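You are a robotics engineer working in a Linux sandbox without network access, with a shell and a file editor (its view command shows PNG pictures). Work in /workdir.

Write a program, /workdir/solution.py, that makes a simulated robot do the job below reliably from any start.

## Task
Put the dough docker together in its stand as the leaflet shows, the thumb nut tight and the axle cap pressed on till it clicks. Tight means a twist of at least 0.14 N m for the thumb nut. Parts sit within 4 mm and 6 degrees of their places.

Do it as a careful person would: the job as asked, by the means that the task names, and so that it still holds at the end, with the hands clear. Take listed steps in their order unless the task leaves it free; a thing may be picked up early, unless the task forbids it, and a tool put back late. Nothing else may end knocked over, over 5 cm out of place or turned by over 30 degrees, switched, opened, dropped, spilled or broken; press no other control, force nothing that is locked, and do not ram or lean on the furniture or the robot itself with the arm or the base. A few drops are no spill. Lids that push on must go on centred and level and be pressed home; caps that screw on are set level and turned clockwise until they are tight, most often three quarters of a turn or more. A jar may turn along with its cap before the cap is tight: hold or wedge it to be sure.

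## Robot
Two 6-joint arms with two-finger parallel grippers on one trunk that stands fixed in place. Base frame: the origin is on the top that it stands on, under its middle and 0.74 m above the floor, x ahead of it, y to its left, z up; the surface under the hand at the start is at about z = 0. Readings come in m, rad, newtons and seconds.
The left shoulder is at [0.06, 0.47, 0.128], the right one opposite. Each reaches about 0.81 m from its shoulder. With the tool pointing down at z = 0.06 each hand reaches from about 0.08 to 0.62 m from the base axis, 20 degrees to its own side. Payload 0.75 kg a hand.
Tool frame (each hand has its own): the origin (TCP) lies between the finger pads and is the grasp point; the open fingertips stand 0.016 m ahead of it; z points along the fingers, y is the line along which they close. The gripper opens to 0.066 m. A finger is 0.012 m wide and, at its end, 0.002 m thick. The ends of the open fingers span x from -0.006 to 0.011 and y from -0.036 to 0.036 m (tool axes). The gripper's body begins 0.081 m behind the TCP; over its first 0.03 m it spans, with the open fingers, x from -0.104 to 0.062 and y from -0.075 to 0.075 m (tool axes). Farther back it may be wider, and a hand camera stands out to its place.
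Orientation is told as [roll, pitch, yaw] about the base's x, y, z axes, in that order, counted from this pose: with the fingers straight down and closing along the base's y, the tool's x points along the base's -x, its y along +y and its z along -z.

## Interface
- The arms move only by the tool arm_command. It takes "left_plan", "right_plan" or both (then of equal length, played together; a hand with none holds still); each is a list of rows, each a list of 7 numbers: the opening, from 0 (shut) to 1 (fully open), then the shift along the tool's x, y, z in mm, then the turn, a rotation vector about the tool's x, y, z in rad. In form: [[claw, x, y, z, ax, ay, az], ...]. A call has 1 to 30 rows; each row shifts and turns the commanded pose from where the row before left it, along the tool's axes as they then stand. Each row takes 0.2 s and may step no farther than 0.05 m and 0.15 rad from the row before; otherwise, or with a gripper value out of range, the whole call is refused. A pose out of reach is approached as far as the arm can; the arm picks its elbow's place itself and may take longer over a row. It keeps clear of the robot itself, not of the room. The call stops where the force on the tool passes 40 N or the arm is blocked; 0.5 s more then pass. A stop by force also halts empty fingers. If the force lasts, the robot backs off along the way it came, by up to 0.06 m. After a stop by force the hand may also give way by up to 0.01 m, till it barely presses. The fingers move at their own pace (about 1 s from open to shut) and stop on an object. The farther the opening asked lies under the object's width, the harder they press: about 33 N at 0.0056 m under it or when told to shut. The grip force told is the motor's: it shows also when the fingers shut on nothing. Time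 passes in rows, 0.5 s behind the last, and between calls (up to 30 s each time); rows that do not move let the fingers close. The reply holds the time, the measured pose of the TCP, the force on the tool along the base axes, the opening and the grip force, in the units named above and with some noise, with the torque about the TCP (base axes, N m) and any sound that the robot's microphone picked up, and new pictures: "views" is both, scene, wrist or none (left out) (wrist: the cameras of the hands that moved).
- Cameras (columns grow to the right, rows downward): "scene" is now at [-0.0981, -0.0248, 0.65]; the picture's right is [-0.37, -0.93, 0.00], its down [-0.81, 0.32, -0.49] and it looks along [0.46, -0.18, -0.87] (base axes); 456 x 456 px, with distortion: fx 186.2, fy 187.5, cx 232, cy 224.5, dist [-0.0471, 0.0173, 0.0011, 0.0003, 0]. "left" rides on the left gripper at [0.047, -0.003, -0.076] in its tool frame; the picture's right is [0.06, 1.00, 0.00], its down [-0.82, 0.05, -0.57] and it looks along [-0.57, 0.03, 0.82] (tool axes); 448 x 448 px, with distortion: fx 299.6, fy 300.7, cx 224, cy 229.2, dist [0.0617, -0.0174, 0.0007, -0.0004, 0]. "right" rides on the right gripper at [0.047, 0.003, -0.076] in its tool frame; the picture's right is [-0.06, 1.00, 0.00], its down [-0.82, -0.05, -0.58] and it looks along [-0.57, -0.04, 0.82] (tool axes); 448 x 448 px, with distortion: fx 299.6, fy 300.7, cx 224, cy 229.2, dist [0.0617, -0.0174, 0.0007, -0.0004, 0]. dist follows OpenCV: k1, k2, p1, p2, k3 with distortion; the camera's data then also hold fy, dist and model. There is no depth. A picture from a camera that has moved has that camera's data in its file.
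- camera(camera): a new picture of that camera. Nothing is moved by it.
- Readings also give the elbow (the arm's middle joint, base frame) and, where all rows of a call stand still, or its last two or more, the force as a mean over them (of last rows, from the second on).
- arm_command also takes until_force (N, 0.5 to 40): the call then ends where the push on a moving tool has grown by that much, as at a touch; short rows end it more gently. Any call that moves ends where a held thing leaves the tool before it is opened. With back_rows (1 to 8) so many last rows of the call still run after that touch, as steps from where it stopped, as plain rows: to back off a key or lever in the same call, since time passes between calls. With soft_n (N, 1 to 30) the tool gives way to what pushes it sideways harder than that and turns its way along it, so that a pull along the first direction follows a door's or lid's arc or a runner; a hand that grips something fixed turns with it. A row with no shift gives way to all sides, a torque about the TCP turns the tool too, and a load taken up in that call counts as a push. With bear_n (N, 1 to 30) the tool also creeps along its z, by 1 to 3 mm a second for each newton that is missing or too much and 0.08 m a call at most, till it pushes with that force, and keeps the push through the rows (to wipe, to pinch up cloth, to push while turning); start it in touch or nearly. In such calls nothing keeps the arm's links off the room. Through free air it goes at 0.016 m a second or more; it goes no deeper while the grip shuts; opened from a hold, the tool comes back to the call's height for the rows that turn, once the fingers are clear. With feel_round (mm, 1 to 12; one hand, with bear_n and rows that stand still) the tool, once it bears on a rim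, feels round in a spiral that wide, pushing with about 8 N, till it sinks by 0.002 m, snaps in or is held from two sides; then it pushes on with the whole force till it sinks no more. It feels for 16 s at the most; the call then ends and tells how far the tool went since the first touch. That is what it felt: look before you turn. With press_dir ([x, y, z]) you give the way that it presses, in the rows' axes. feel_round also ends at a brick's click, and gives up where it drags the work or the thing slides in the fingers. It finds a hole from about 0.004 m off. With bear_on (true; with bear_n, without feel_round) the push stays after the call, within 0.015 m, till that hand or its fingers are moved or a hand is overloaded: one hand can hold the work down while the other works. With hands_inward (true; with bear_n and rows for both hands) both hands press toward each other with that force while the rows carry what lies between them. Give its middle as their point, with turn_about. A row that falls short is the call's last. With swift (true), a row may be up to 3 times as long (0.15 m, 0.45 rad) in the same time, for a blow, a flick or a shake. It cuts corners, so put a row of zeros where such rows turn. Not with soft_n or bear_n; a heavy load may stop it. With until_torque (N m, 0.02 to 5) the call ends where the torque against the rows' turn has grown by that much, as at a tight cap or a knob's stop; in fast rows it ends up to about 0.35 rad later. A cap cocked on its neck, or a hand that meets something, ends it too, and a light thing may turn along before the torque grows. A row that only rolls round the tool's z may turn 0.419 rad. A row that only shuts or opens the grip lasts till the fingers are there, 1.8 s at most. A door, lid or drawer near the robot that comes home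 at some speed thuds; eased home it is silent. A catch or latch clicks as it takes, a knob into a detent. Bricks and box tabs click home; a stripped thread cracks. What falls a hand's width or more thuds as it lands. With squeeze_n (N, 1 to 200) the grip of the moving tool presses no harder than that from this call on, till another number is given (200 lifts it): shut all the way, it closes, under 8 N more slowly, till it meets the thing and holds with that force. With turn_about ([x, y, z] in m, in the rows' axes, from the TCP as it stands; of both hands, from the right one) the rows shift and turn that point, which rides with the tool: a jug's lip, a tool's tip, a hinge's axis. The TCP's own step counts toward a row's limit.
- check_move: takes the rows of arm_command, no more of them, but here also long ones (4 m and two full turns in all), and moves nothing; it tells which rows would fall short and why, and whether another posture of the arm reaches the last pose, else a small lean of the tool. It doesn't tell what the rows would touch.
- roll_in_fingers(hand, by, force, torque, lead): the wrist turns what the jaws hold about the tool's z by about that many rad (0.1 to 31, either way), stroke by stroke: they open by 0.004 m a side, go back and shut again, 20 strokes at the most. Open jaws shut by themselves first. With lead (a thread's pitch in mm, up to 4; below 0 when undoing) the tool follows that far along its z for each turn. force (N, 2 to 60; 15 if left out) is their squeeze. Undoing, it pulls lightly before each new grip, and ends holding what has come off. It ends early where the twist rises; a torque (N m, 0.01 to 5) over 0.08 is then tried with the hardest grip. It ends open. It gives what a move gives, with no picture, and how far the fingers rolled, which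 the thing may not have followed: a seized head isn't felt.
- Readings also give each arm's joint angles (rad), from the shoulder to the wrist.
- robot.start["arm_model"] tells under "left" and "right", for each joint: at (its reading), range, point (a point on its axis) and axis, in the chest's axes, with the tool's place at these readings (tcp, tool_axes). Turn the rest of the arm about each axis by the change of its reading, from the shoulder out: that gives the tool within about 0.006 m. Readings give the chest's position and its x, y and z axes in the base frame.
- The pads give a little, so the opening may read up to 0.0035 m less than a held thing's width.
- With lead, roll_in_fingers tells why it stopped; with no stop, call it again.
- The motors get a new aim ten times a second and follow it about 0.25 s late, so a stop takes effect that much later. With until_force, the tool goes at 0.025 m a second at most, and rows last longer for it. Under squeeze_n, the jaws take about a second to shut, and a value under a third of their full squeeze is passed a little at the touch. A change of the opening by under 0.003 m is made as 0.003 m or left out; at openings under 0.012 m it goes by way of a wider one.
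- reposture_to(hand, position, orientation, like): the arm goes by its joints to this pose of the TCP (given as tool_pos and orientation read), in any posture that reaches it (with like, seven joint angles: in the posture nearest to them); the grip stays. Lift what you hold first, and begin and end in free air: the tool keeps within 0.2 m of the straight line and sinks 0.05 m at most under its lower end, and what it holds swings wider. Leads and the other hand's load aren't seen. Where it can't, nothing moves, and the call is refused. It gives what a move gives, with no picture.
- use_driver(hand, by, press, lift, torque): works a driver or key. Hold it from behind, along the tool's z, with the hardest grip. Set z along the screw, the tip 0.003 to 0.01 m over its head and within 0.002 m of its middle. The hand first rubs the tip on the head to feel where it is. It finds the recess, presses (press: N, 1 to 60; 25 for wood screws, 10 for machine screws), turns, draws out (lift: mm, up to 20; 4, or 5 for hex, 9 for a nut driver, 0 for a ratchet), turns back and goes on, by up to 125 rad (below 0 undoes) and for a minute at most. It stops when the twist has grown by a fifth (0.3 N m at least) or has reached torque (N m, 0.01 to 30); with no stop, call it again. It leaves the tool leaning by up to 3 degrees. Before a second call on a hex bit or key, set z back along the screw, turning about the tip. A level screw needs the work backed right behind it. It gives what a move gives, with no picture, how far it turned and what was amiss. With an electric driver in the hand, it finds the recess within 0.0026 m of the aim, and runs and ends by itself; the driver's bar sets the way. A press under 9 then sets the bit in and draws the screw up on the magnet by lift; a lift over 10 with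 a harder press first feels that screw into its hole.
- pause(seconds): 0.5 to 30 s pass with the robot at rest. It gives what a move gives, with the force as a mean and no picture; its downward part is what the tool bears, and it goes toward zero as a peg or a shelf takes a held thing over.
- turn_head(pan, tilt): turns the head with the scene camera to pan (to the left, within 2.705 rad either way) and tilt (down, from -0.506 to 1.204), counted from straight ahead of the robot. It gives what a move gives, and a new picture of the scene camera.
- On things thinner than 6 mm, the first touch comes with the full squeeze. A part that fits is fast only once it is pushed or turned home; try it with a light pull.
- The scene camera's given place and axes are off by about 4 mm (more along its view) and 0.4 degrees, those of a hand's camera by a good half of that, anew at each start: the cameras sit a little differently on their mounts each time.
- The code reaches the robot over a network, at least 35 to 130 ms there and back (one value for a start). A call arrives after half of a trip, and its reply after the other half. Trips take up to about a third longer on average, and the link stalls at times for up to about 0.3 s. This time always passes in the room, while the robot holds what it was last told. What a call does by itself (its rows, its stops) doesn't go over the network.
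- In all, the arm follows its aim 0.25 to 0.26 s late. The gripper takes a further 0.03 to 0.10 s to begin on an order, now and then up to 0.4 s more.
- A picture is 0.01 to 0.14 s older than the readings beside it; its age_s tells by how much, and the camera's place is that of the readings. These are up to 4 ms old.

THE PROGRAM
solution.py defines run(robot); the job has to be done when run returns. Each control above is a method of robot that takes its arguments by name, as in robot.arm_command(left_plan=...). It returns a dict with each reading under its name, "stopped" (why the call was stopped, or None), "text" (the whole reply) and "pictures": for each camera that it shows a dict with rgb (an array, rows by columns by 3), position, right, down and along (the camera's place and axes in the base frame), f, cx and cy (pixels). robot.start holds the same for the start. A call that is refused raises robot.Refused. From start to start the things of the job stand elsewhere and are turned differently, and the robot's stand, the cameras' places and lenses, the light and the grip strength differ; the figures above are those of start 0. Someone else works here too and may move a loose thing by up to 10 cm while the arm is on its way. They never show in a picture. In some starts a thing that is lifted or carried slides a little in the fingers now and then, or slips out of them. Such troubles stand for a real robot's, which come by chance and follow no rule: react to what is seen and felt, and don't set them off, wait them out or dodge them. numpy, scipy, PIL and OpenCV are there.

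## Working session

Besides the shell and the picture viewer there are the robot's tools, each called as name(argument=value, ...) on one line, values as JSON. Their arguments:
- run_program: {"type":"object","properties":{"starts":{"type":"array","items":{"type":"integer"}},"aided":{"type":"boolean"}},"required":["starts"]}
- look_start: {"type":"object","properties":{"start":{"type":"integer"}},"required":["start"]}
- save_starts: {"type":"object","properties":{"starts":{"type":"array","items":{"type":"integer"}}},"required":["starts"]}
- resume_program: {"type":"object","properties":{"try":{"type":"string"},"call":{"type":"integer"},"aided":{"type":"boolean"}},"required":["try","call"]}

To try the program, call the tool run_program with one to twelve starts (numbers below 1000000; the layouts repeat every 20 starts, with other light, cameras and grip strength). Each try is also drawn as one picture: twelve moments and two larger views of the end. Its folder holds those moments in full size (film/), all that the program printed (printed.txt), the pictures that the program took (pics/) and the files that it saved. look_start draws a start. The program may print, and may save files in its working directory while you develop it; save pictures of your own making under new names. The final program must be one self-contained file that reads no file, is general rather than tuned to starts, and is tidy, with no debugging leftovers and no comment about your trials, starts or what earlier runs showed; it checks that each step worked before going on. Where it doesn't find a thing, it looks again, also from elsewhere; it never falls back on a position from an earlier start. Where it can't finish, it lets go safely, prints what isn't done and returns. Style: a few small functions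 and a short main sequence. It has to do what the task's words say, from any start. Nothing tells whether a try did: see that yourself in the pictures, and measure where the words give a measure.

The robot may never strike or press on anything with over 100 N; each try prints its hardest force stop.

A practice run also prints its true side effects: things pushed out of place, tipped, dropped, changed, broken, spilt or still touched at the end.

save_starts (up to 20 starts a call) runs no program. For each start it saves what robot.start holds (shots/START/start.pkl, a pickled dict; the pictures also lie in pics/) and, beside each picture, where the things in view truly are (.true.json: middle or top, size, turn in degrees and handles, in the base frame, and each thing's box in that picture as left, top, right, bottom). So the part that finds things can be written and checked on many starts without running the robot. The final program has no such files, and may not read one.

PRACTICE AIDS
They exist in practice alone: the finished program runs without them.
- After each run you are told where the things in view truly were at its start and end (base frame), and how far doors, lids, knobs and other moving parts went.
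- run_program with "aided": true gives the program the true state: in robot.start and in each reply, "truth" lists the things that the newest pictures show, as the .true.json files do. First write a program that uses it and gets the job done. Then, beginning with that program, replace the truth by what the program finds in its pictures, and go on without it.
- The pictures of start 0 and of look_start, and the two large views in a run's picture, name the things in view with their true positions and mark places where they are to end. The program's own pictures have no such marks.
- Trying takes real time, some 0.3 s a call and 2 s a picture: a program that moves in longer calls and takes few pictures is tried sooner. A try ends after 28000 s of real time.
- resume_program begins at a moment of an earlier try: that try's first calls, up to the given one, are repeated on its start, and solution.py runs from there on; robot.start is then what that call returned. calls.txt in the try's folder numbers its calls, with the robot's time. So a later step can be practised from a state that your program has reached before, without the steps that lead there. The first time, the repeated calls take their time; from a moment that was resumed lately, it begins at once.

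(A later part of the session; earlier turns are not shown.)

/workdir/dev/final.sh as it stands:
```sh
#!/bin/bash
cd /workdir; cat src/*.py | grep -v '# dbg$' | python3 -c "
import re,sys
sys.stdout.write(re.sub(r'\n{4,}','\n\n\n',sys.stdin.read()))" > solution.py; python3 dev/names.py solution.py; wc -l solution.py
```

```bash
cd /workdir && dev/final.sh | tail -1; grep -nE "dbg|traceback|desc\(|pickle|truth|open\(" solution.py; cp solution.py final_v5.py; head -16 solution.py
```

```text
1899 solution.py
"""Puts the dough docker together in its stand.

The hand cameras first survey the board; these pictures also calibrate both arms. Every part is
then found by fitting its outline to the pictures, measured again in the fingers, brought to its
place and checked there. Lengths are in metres, angles in radians.
"""
from copy import copy
from itertools import islice, product

import cv2
import numpy as np
from scipy.optimize import least_squares, lsq_linear
from scipy.spatial.transform import Rotation

X, Y, Z = np.eye(3)
BOARD_TOP = 0.012
```

run_program(starts=[220,221,222,223,224,225,226,227,228,229], aided=false)

```text
start 220: the program ran to its end; ended at 1623 s after 762 calls; force stops 0; side effects: none; picture: runs/053_start220/film.png
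truly, at the start (base frame, m): docker frame middle [0.369, -0.104, 0.024], turned -90.0 degrees; end disc middle [0.31, -0.3, 0.025], turned -90.0 degrees; pin wheel middle [0.195, 0.162, 0.026], turned -90.0 degrees; spacer middle [0.185, -0.305, 0.025], turned -90.0 degrees; pin wheel middle [0.195, 0.072, 0.026], turned -90.0 degrees; spacer middle [0.185, -0.368, 0.025], turned -90.0 degrees; pin wheel middle [0.285, 0.162, 0.026], turned -90.0 degrees; spacer middle [0.245, -0.305, 0.025], turned -90.0 degrees; pin wheel middle [0.285, 0.072, 0.026], turned -90.0 degrees; spacer middle [0.245, -0.368, 0.025], turned -90.0 degrees; pin wheel middle [0.365, 0.117, 0.026], turned -90.0 degrees; end disc middle [0.31, -0.372, 0.025], turned -90.0 degrees; thumb nut middle [0.453, -0.254, 0.019], turned 156.0 degrees; axle cap middle [0.453, -0.367, 0.021], turned 170.0 degrees; docker stand middle [0.22, -0.13, 0.064], turned -90.0 degrees; docker drying board middle [0.305, -0.1, 0.014], turned -90.0 degrees
truly, at the end (base frame, m): docker frame middle [0.219, -0.144, 0.11], turned -90.0 degrees; pin wheel middle [0.22, -0.054, 0.105], turned -1.0 degrees; pin wheel middle [0.22, -0.054, 0.062], turned -3.0 degrees; pin wheel middle [0.22, -0.054, 0.149], turned 72.0 degrees; pin wheel middle [0.22, -0.054, 0.084], turned -146.0 degrees; pin wheel middle [0.22, -0.054, 0.127], turned -109.0 degrees; end disc middle [0.22, -0.054, 0.16], turned -162.0 degrees; thumb nut middle [0.22, -0.055, 0.174], turned -13.0 degrees; axle cap middle [0.22, -0.055, 0.195], turned -154.0 degrees; docker stand middle [0.22, -0.13, 0.064], turned -90.0 degrees; docker drying board middle [0.305, -0.1, 0.014], turned -90.0 degrees

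start 221: the program ran to its end; ended at 1902 s after 951 calls; force stops 0; side effects: none; picture: runs/053_start221/film.png
truly, at the start (base frame, m): docker frame middle [0.319, -0.054, 0.024], turned -90.0 degrees; end disc middle [0.26, -0.25, 0.025], turned -90.0 degrees; pin wheel middle [0.145, 0.212, 0.026], turned -90.0 degrees; spacer middle [0.135, -0.255, 0.025], turned -90.0 degrees; pin wheel middle [0.145, 0.122, 0.026], turned -90.0 degrees; spacer middle [0.135, -0.318, 0.025], turned -90.0 degrees; pin wheel middle [0.235, 0.212, 0.026], turned -90.0 degrees; spacer middle [0.195, -0.255, 0.025], turned -90.0 degrees; pin wheel middle [0.235, 0.122, 0.026], turned -90.0 degrees; spacer middle [0.195, -0.318, 0.025], turned -90.0 degrees; pin wheel middle [0.315, 0.167, 0.026], turned -90.0 degrees; end disc middle [0.26, -0.322, 0.025], turned -90.0 degrees; thumb nut middle [0.383, -0.234, 0.019], turned 125.0 degrees; axle cap middle [0.391, -0.313, 0.021], turned 108.0 degrees
truly, at the end (base frame, m): docker frame middle [0.17, -0.093, 0.11], turned -90.0 degrees; pin wheel middle [0.17, -0.004, 0.105], turned -38.0 degrees; pin wheel middle [0.17, -0.004, 0.062], turned -35.0 degrees; pin wheel middle [0.169, -0.004, 0.149], turned 143.0 degrees; pin wheel middle [0.17, -0.004, 0.084], turned -143.0 degrees; pin wheel middle [0.17, -0.004, 0.127], turned 107.0 degrees; end disc middle [0.169, -0.004, 0.16], turned -163.0 degrees; thumb nut middle [0.169, -0.004, 0.174], turned -45.0 degrees; axle cap middle [0.169, -0.004, 0.195], turned 0.0 degrees; docker stand middle [0.17, -0.08, 0.064], turned -90.0 degrees; docker drying board middle [0.255, -0.05, 0.014], turned -90.0 degrees
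Trouble: stopped in row 5 (left hand): the held thing left the tool
Trouble: stopped in row 1 (left hand): the held thing left the tool
Trouble: the fingers have missed the wheel
Trouble: the nut is not where it was

start 222: the program ran to its end; ended at 1636 s after 823 calls; force stops 0; side effects: none; picture: runs/053_start222/film.png
truly, at the start (base frame, m): docker frame middle [0.319, -0.054, 0.024], turned -90.0 degrees; end disc middle [0.26, -0.25, 0.025], turned -90.0 degrees; pin wheel middle [0.145, 0.212, 0.026], turned -90.0 degrees; spacer middle [0.135, -0.255, 0.025], turned -90.0 degrees; pin wheel middle [0.145, 0.122, 0.026], turned -90.0 degrees; spacer middle [0.135, -0.318, 0.025], turned -90.0 degrees; pin wheel middle [0.235, 0.212, 0.026], turned -90.0 degrees; spacer middle [0.195, -0.255, 0.025], turned -90.0 degrees; pin wheel middle [0.235, 0.122, 0.026], turned -90.0 degrees; spacer middle [0.195, -0.318, 0.025], turned -90.0 degrees; pin wheel middle [0.315, 0.167, 0.026], turned -90.0 degrees; end disc middle [0.26, -0.322, 0.025], turned -90.0 degrees; thumb nut middle [0.323, -0.2, 0.019], turned 69.0 degrees; axle cap middle [0.401, -0.296, 0.021], turned -129.0 degrees
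truly, at the end (base frame, m): docker frame middle [0.169, -0.094, 0.11], turned -90.0 degrees; pin wheel middle [0.17, -0.005, 0.105], turned -36.0 degrees; pin wheel middle [0.17, -0.005, 0.062], turned -35.0 degrees; pin wheel middle [0.17, -0.005, 0.149], turned -1.0 degrees; pin wheel middle [0.17, -0.005, 0.084], turned 108.0 degrees; pin wheel middle [0.17, -0.005, 0.127], turned -1.0 degrees; end disc middle [0.17, -0.005, 0.16], turned -163.0 degrees; thumb nut middle [0.17, -0.005, 0.174], turned 134.0 degrees; axle cap middle [0.17, -0.005, 0.195], turned -147.0 degrees; docker stand middle [0.17, -0.079, 0.064], turned -90.0 degrees; docker drying board middle [0.255, -0.05, 0.014], turned -90.0 degrees
Trouble: the cap is not where it was

start 223: the program ran to its end; ended at 1540 s after 745 calls; force stops 0; side effects: none; picture: runs/053_start223/film.png
truly, at the start (base frame, m): docker frame middle [0.369, -0.104, 0.024], turned -90.0 degrees; end disc middle [0.31, -0.3, 0.025], turned -90.0 degrees; pin wheel middle [0.195, 0.162, 0.026], turned -90.0 degrees; spacer middle [0.185, -0.305, 0.025], turned -90.0 degrees; pin wheel middle [0.195, 0.072, 0.026], turned -90.0 degrees; spacer middle [0.185, -0.368, 0.025], turned -90.0 degrees; pin wheel middle [0.285, 0.162, 0.026], turned -90.0 degrees; spacer middle [0.245, -0.305, 0.025], turned -90.0 degrees; pin wheel middle [0.285, 0.072, 0.026], turned -90.0 degrees; spacer middle [0.245, -0.368, 0.025], turned -90.0 degrees; pin wheel middle [0.365, 0.117, 0.026], turned -90.0 degrees; end disc middle [0.31, -0.372, 0.025], turned -90.0 degrees; thumb nut middle [0.365, -0.287, 0.019], turned -83.0 degrees; axle cap middle [0.516, -0.367, 0.009], turned 98.0 degrees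; docker stand middle [0.22, -0.13, 0.064], turned -90.0 degrees
truly, at the end (base frame, m): docker frame middle [0.22, -0.143, 0.11], turned -90.0 degrees; pin wheel middle [0.22, -0.054, 0.105], turned 1.0 degrees; pin wheel middle [0.221, -0.054, 0.062], turned -178.0 degrees; pin wheel middle [0.22, -0.054, 0.149], turned -1.0 degrees; pin wheel middle [0.22, -0.054, 0.084], turned -144.0 degrees; pin wheel middle [0.22, -0.054, 0.127], turned -108.0 degrees; end disc middle [0.22, -0.054, 0.16], turned -163.0 degrees; thumb nut middle [0.219, -0.054, 0.174], turned -85.0 degrees; axle cap middle [0.219, -0.054, 0.195], turned 108.0 degrees; docker stand middle [0.22, -0.129, 0.064], turned -90.0 degrees; docker drying board middle [0.305, -0.1, 0.014], turned -90.0 degrees

start 224: the program ran to its end; ended at 1610 s after 844 calls; force stops 0; side effects: none; picture: runs/053_start224/film.png
truly, at the start (base frame, m): docker frame middle [0.369, -0.104, 0.024], turned -90.0 degrees; end disc middle [0.31, -0.3, 0.025], turned -90.0 degrees; pin wheel middle [0.195, 0.162, 0.026], turned -90.0 degrees; spacer middle [0.185, -0.305, 0.025], turned -90.0 degrees; pin wheel middle [0.195, 0.072, 0.026], turned -90.0 degrees; spacer middle [0.185, -0.368, 0.025], turned -90.0 degrees; pin wheel middle [0.285, 0.162, 0.026], turned -90.0 degrees; spacer middle [0.245, -0.305, 0.025], turned -90.0 degrees; pin wheel middle [0.285, 0.072, 0.026], turned -90.0 degrees; spacer middle [0.245, -0.368, 0.025], turned -90.0 degrees; pin wheel middle [0.365, 0.117, 0.026], turned -90.0 degrees; end disc middle [0.31, -0.372, 0.025], turned -90.0 degrees; thumb nut middle [0.451, -0.277, 0.019], turned -152.0 degrees; axle cap middle [0.44, -0.375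, 0.021], turned 40.0 degrees; docker stand middle [0.22, -0.13, 0.064], turned -90.0 degrees; docker drying board middle [0.305, -0.1, 0.014], turned -90.0 degrees
truly, at the end (base frame, m): docker frame middle [0.22, -0.144, 0.11], turned -90.0 degrees; pin wheel middle [0.221, -0.055, 0.105], turned -1.0 degrees; pin wheel middle [0.221, -0.055, 0.062], turned -2.0 degrees; pin wheel middle [0.221, -0.055, 0.149], turned -1.0 degrees; pin wheel middle [0.221, -0.055, 0.084], turned -143.0 degrees; pin wheel middle [0.221, -0.055, 0.127], turned -110.0 degrees; end disc middle [0.221, -0.055, 0.16], turned -164.0 degrees; thumb nut middle [0.221, -0.055, 0.174], turned -75.0 degrees; axle cap middle [0.222, -0.055, 0.195], turned 77.0 degrees; docker stand middle [0.22, -0.13, 0.064], turned -90.0 degrees; docker drying board middle [0.305, -0.1, 0.014], turned -90.0 degrees

start 225: the program ran to its end; ended at 1604 s after 811 calls; force stops 0; side effects: none; picture: runs/053_start225/film.png
truly, at the start (base frame, m): docker frame middle [0.319, -0.054, 0.024], turned -90.0 degrees; end disc middle [0.26, -0.25, 0.025], turned -90.0 degrees; pin wheel middle [0.145, 0.212, 0.026], turned -90.0 degrees; spacer middle [0.135, -0.255, 0.025], turned -90.0 degrees; pin wheel middle [0.145, 0.122, 0.026], turned -90.0 degrees; spacer middle [0.135, -0.318, 0.025], turned -90.0 degrees; pin wheel middle [0.235, 0.212, 0.026], turned -90.0 degrees; spacer middle [0.195, -0.255, 0.025], turned -90.0 degrees; pin wheel middle [0.235, 0.122, 0.026], turned -90.0 degrees; spacer middle [0.195, -0.318, 0.025], turned -90.0 degrees; pin wheel middle [0.315, 0.167, 0.026], turned -90.0 degrees; end disc middle [0.26, -0.322, 0.025], turned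 -90.0 degrees; thumb nut middle [0.353, -0.243, 0.019], turned -172.0 degrees; axle cap middle [0.306, -0.355, 0.021], turned 23.0 degrees; docker stand middle [0.17, -0.08, 0.064], turned -90.0 degrees; docker drying board middle [0.255, -0.05, 0.014], turned -90.0 degrees
truly, at the end (base frame, m): docker frame middle [0.171, -0.093, 0.11], turned -90.0 degrees; pin wheel middle [0.171, -0.004, 0.105], turned -37.0 degrees; pin wheel middle [0.171, -0.004, 0.062], turned -41.0 degrees; pin wheel middle [0.172, -0.004, 0.149], turned -1.0 degrees; pin wheel middle [0.171, -0.003, 0.084], turned 106.0 degrees; pin wheel middle [0.172, -0.004, 0.127], turned 34.0 degrees; end disc middle [0.172, -0.004, 0.16], turned 52.0 degrees; thumb nut middle [0.172, -0.004, 0.174], turned 157.0 degrees; axle cap middle [0.172, -0.004, 0.195], turned -49.0 degrees; docker stand middle [0.17, -0.08, 0.064], turned -90.0 degrees; docker drying board middle [0.255, -0.05, 0.014], turned -90.0 degrees
Trouble: the spacer is not where it was

start 226: the program ran to its end; ended at 1754 s after 849 calls; force stops 0; side effects: none; picture: runs/053_start226/film.png
truly, at the start (base frame, m): docker frame middle [0.319, -0.054, 0.024], turned -90.0 degrees; end disc middle [0.26, -0.25, 0.025], turned -90.0 degrees; pin wheel middle [0.145, 0.212, 0.026], turned -90.0 degrees; spacer middle [0.135, -0.255, 0.025], turned -90.0 degrees; pin wheel middle [0.145, 0.122, 0.026], turned -90.0 degrees; spacer middle [0.135, -0.318, 0.025], turned -90.0 degrees; pin wheel middle [0.235, 0.212, 0.026], turned -90.0 degrees; spacer middle [0.195, -0.255, 0.025], turned -90.0 degrees; pin wheel middle [0.235, 0.122, 0.026], turned -90.0 degrees; spacer middle [0.195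, -0.318, 0.025], turned -90.0 degrees; pin wheel middle [0.315, 0.167, 0.026], turned -90.0 degrees; end disc middle [0.26, -0.322, 0.025], turned -90.0 degrees; thumb nut middle [0.335, -0.184, 0.019], turned -32.0 degrees; axle cap middle [0.445, -0.267, 0.01], turned -164.0 degrees; docker stand middle [0.17, -0.08, 0.064], turned -90.0 degrees; docker drying board middle [0.255, -0.05, 0.014], turned -90.0 degrees
truly, at the end (base frame, m): docker frame middle [0.169, -0.094, 0.11], turned -90.0 degrees; pin wheel middle [0.169, -0.005, 0.105], turned -37.0 degrees; pin wheel middle [0.169, -0.004, 0.062], turned -44.0 degrees; pin wheel middle [0.169, -0.004, 0.149], turned -1.0 degrees; pin wheel middle [0.169, -0.005, 0.084], turned 102.0 degrees; pin wheel middle [0.169, -0.005, 0.127], turned 0.0 degrees; end disc middle [0.169, -0.005, 0.16], turned -171.0 degrees; thumb nut middle [0.168, -0.005, 0.174], turned 44.0 degrees; axle cap middle [0.168, -0.005, 0.195], turned 22.0 degrees; docker stand middle [0.17, -0.08, 0.064], turned -90.0 degrees; docker drying board middle [0.255, -0.05, 0.014], turned -90.0 degrees

start 227: the program ran to its end; ended at 1586 s after 795 calls; force stops 0; side effects: none; picture: runs/053_start227/film.png
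truly, at the start (base frame, m): docker frame middle [0.319, -0.054, 0.024], turned -90.0 degrees; end disc middle [0.26, -0.25, 0.025], turned -90.0 degrees; pin wheel middle [0.145, 0.212, 0.026], turned -90.0 degrees; spacer middle [0.135, -0.255, 0.025], turned -90.0 degrees; pin wheel middle [0.145, 0.122, 0.026], turned -90.0 degrees; spacer middle [0.135, -0.318, 0.025], turned -90.0 degrees; pin wheel middle [0.235, 0.212, 0.026], turned -90.0 degrees; spacer middle [0.195, -0.255, 0.025], turned -90.0 degrees; pin wheel middle [0.235, 0.122, 0.026], turned -90.0 degrees; spacer middle [0.195, -0.318, 0.025], turned -90.0 degrees; pin wheel middle [0.315, 0.167, 0.026], turned -90.0 degrees; end disc middle [0.26, -0.322, 0.025], turned -90.0 degrees; thumb nut middle [0.406, -0.195, 0.019], turned -39.0 degrees; axle cap middle [0.373, -0.338, 0.021], turned -21.0 degrees; docker drying board middle [0.255, -0.05, 0.014], turned -90.0 degrees; docker stand middle [0.17, -0.08, 0.064], turned -90.0 degrees
truly, at the end (base frame, m): docker frame middle [0.169, -0.095, 0.11], turned -90.0 degrees; pin wheel middle [0.17, -0.006, 0.105], turned -145.0 degrees; pin wheel middle [0.171, -0.005, 0.062], turned -35.0 degrees; pin wheel middle [0.17, -0.006, 0.149], turned 1.0 degrees; pin wheel middle [0.171, -0.005, 0.084], turned -144.0 degrees; pin wheel middle [0.17, -0.006, 0.127], turned -72.0 degrees; end disc middle [0.17, -0.006, 0.16], turned -179.0 degrees; thumb nut middle [0.17, -0.006, 0.174], turned -30.0 degrees; axle cap middle [0.17, -0.006, 0.195], turned 16.0 degrees; docker stand middle [0.17, -0.08, 0.064], turned -90.0 degrees; docker drying board middle [0.255, -0.05, 0.014], turned -90.0 degrees

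start 228: the program ran to its end; ended at 1547 s after 766 calls; force stops 0; side effects: none; picture: runs/053_start228/film.png
truly, at the start (base frame, m): docker frame middle [0.319, -0.054, 0.024], turned -90.0 degrees; end disc middle [0.26, -0.25, 0.025], turned -90.0 degrees; pin wheel middle [0.145, 0.212, 0.026], turned -90.0 degrees; spacer middle [0.135, -0.255, 0.025], turned -90.0 degrees; pin wheel middle [0.145, 0.122, 0.026], turned -90.0 degrees; spacer middle [0.135, -0.318, 0.025], turned -90.0 degrees; pin wheel middle [0.235, 0.212, 0.026], turned -90.0 degrees; spacer middle [0.195, -0.255, 0.025], turned -90.0 degrees; pin wheel middle [0.235, 0.122, 0.026], turned -90.0 degrees; spacer middle [0.195, -0.318, 0.025], turned -90.0 degrees; pin wheel middle [0.315, 0.167, 0.026], turned -90.0 degrees; end disc middle [0.26, -0.322, 0.025], turned -90.0 degrees; thumb nut middle [0.322, -0.231, 0.019], turned -34.0 degrees; axle cap middle [0.365, -0.414, 0.009], turned 178.0 degrees; docker stand middle [0.17, -0.08, 0.064], turned -90.0 degrees
truly, at the end (base frame, m): docker frame middle [0.17, -0.095, 0.11], turned -91.0 degrees; pin wheel middle [0.171, -0.005, 0.105], turned -36.0 degrees; pin wheel middle [0.171, -0.006, 0.062], turned -37.0 degrees; pin wheel middle [0.171, -0.005, 0.149], turned 0.0 degrees; pin wheel middle [0.171, -0.006, 0.084], turned 108.0 degrees; pin wheel middle [0.171, -0.005, 0.127], turned -1.0 degrees; end disc middle [0.171, -0.005, 0.16], turned -166.0 degrees; thumb nut middle [0.171, -0.006, 0.174], turned 41.0 degrees; axle cap middle [0.171, -0.006, 0.195], turned -174.0 degrees; docker stand middle [0.17, -0.08, 0.064], turned -90.0 degrees; docker drying board middle [0.255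, -0.05, 0.014], turned -90.0 degrees

start 229: the program ran to its end; ended at 1766 s after 896 calls; force stops 0; side effects: none; picture: runs/053_start229/film.png
truly, at the start (base frame, m): docker frame middle [0.319, -0.054, 0.024], turned -90.0 degrees; end disc middle [0.26, -0.25, 0.025], turned -90.0 degrees; pin wheel middle [0.145, 0.212, 0.026], turned -90.0 degrees; spacer middle [0.135, -0.255, 0.025], turned -90.0 degrees; pin wheel middle [0.145, 0.122, 0.026], turned -90.0 degrees; spacer middle [0.135, -0.318, 0.025], turned -90.0 degrees; pin wheel middle [0.235, 0.212, 0.026], turned -90.0 degrees; spacer middle [0.195, -0.255, 0.025], turned -90.0 degrees; pin wheel middle [0.235, 0.122, 0.026], turned -90.0 degrees; spacer middle [0.195, -0.318, 0.025], turned -90.0 degrees; pin wheel middle [0.315, 0.167, 0.026], turned -90.0 degrees; end disc middle [0.26, -0.322, 0.025], turned -90.0 degrees; thumb nut middle [0.394, -0.265, 0.019], turned -68.0 degrees; axle cap middle [0.349, -0.395, 0.009], turned 161.0 degrees
truly, at the end (base frame, m): docker frame middle [0.17, -0.094, 0.11], turned -90.0 degrees; pin wheel middle [0.17, -0.006, 0.105], turned -35.0 degrees; pin wheel middle [0.171, -0.005, 0.062], turned -34.0 degrees; pin wheel middle [0.17, -0.005, 0.149], turned 0.0 degrees; pin wheel middle [0.171, -0.005, 0.084], turned -76.0 degrees; pin wheel middle [0.171, -0.005, 0.127], turned 0.0 degrees; end disc middle [0.17, -0.005, 0.16], turned -162.0 degrees; thumb nut middle [0.17, -0.005, 0.174], turned 33.0 degrees; axle cap middle [0.17, -0.005, 0.195], turned 134.0 degrees; docker stand middle [0.17, -0.08, 0.064], turned -90.0 degrees; docker drying board middle [0.255, -0.05, 0.014], turned -90.0 degrees
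Trouble: the wheel does not go onto the axle
```

```bash
cd /workdir; cmp solution.py final_v5.py && cmp solution.py runs/053_start229/solution.py && echo same; grep -nE "dbg|traceback|pickle|truth|open\(|start [0-9]|trial" solution.py; grep -H . runs/053_*/printed.txt | cut -c10-130; python3 - <<'E'
import sys; sys.path.insert(0,'dev')
import glob, numpy as np, cv2
ims=[]
for d in sorted(glob.glob('runs/053_*')):
    f=sorted(glob.glob(d+'/pics/*_right.png'),key=lambda p:int(p.split('/')[-1].split('_')[0]))[-1]
    im=cv2.resize(cv2.imread(f),(360,360)); cv2.putText(im,d[-3:],(5,22),0,.7,(0,255,255),2); ims.append(im)
cv2.imwrite('tmp/end053.png',np.vstack([np.hstack(ims[:5]),np.hstack(ims[5:])]))
E
```

```text
same
start221/printed.txt:Trouble: stopped in row 5 (left hand): the held thing left the tool
start221/printed.txt:Trouble: stopped in row 1 (left hand): the held thing left the tool
start221/printed.txt:Trouble: the fingers have missed the wheel
start221/printed.txt:Trouble: the nut is not where it was
start222/printed.txt:Trouble: the cap is not where it was
start225/printed.txt:Trouble: the spacer is not where it was
start229/printed.txt:Trouble: the wheel does not go onto the axle
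```

View /workdir/tmp/end053.png

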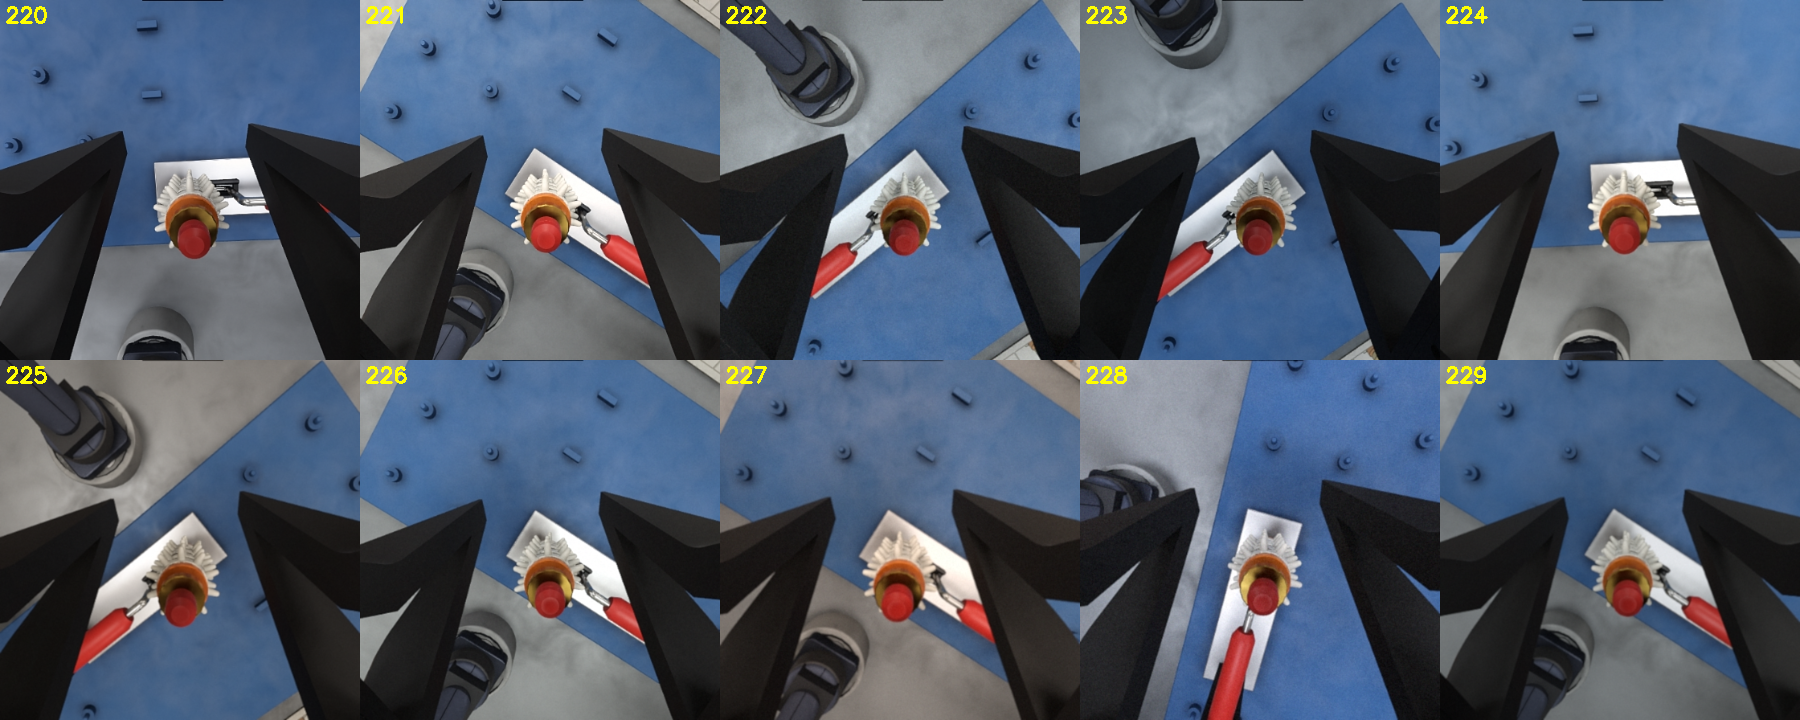

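View /workdir/runs/053_start221/film.png

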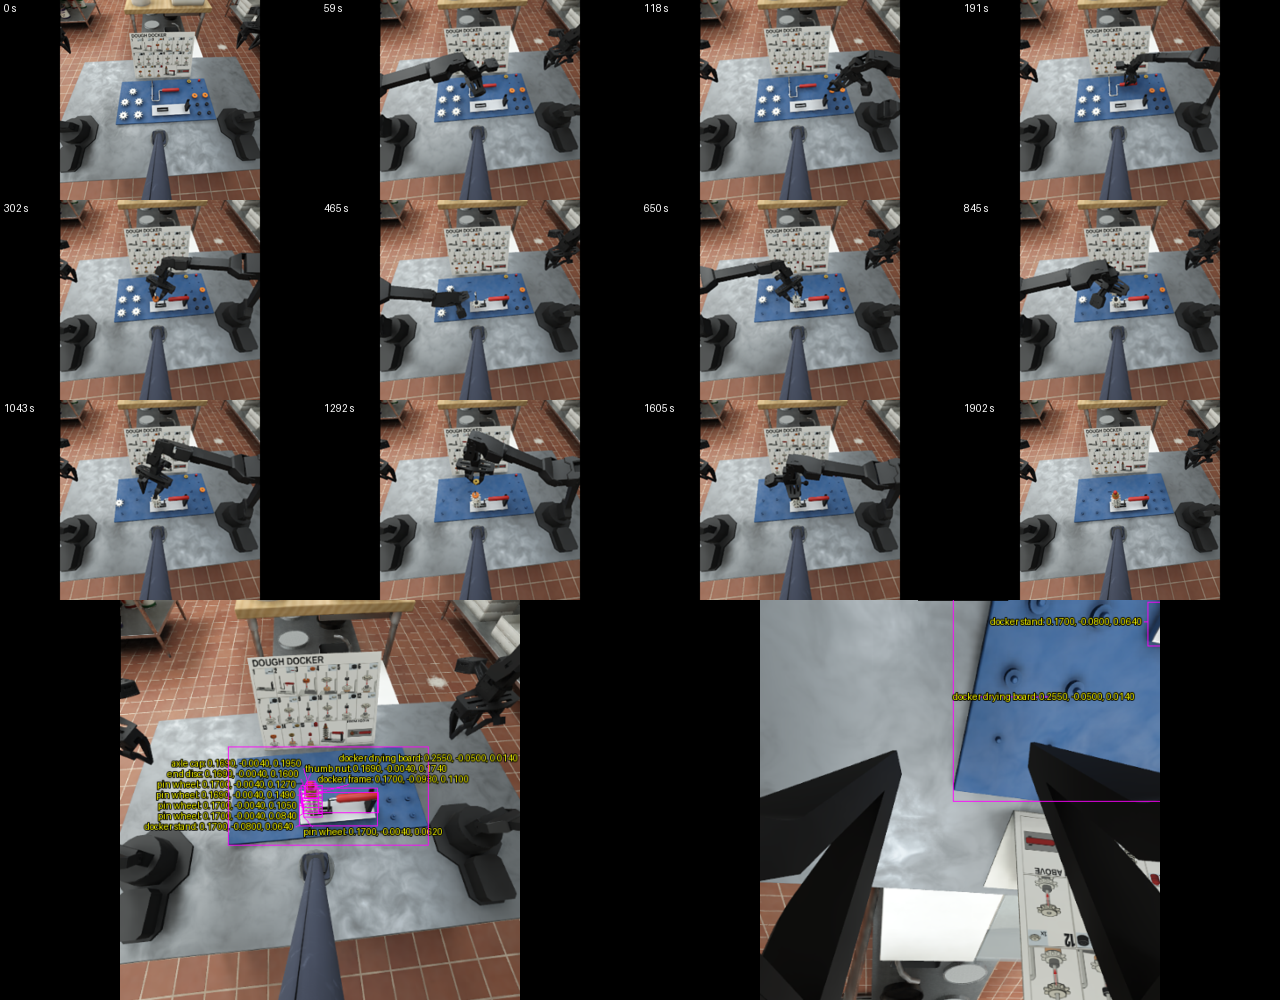

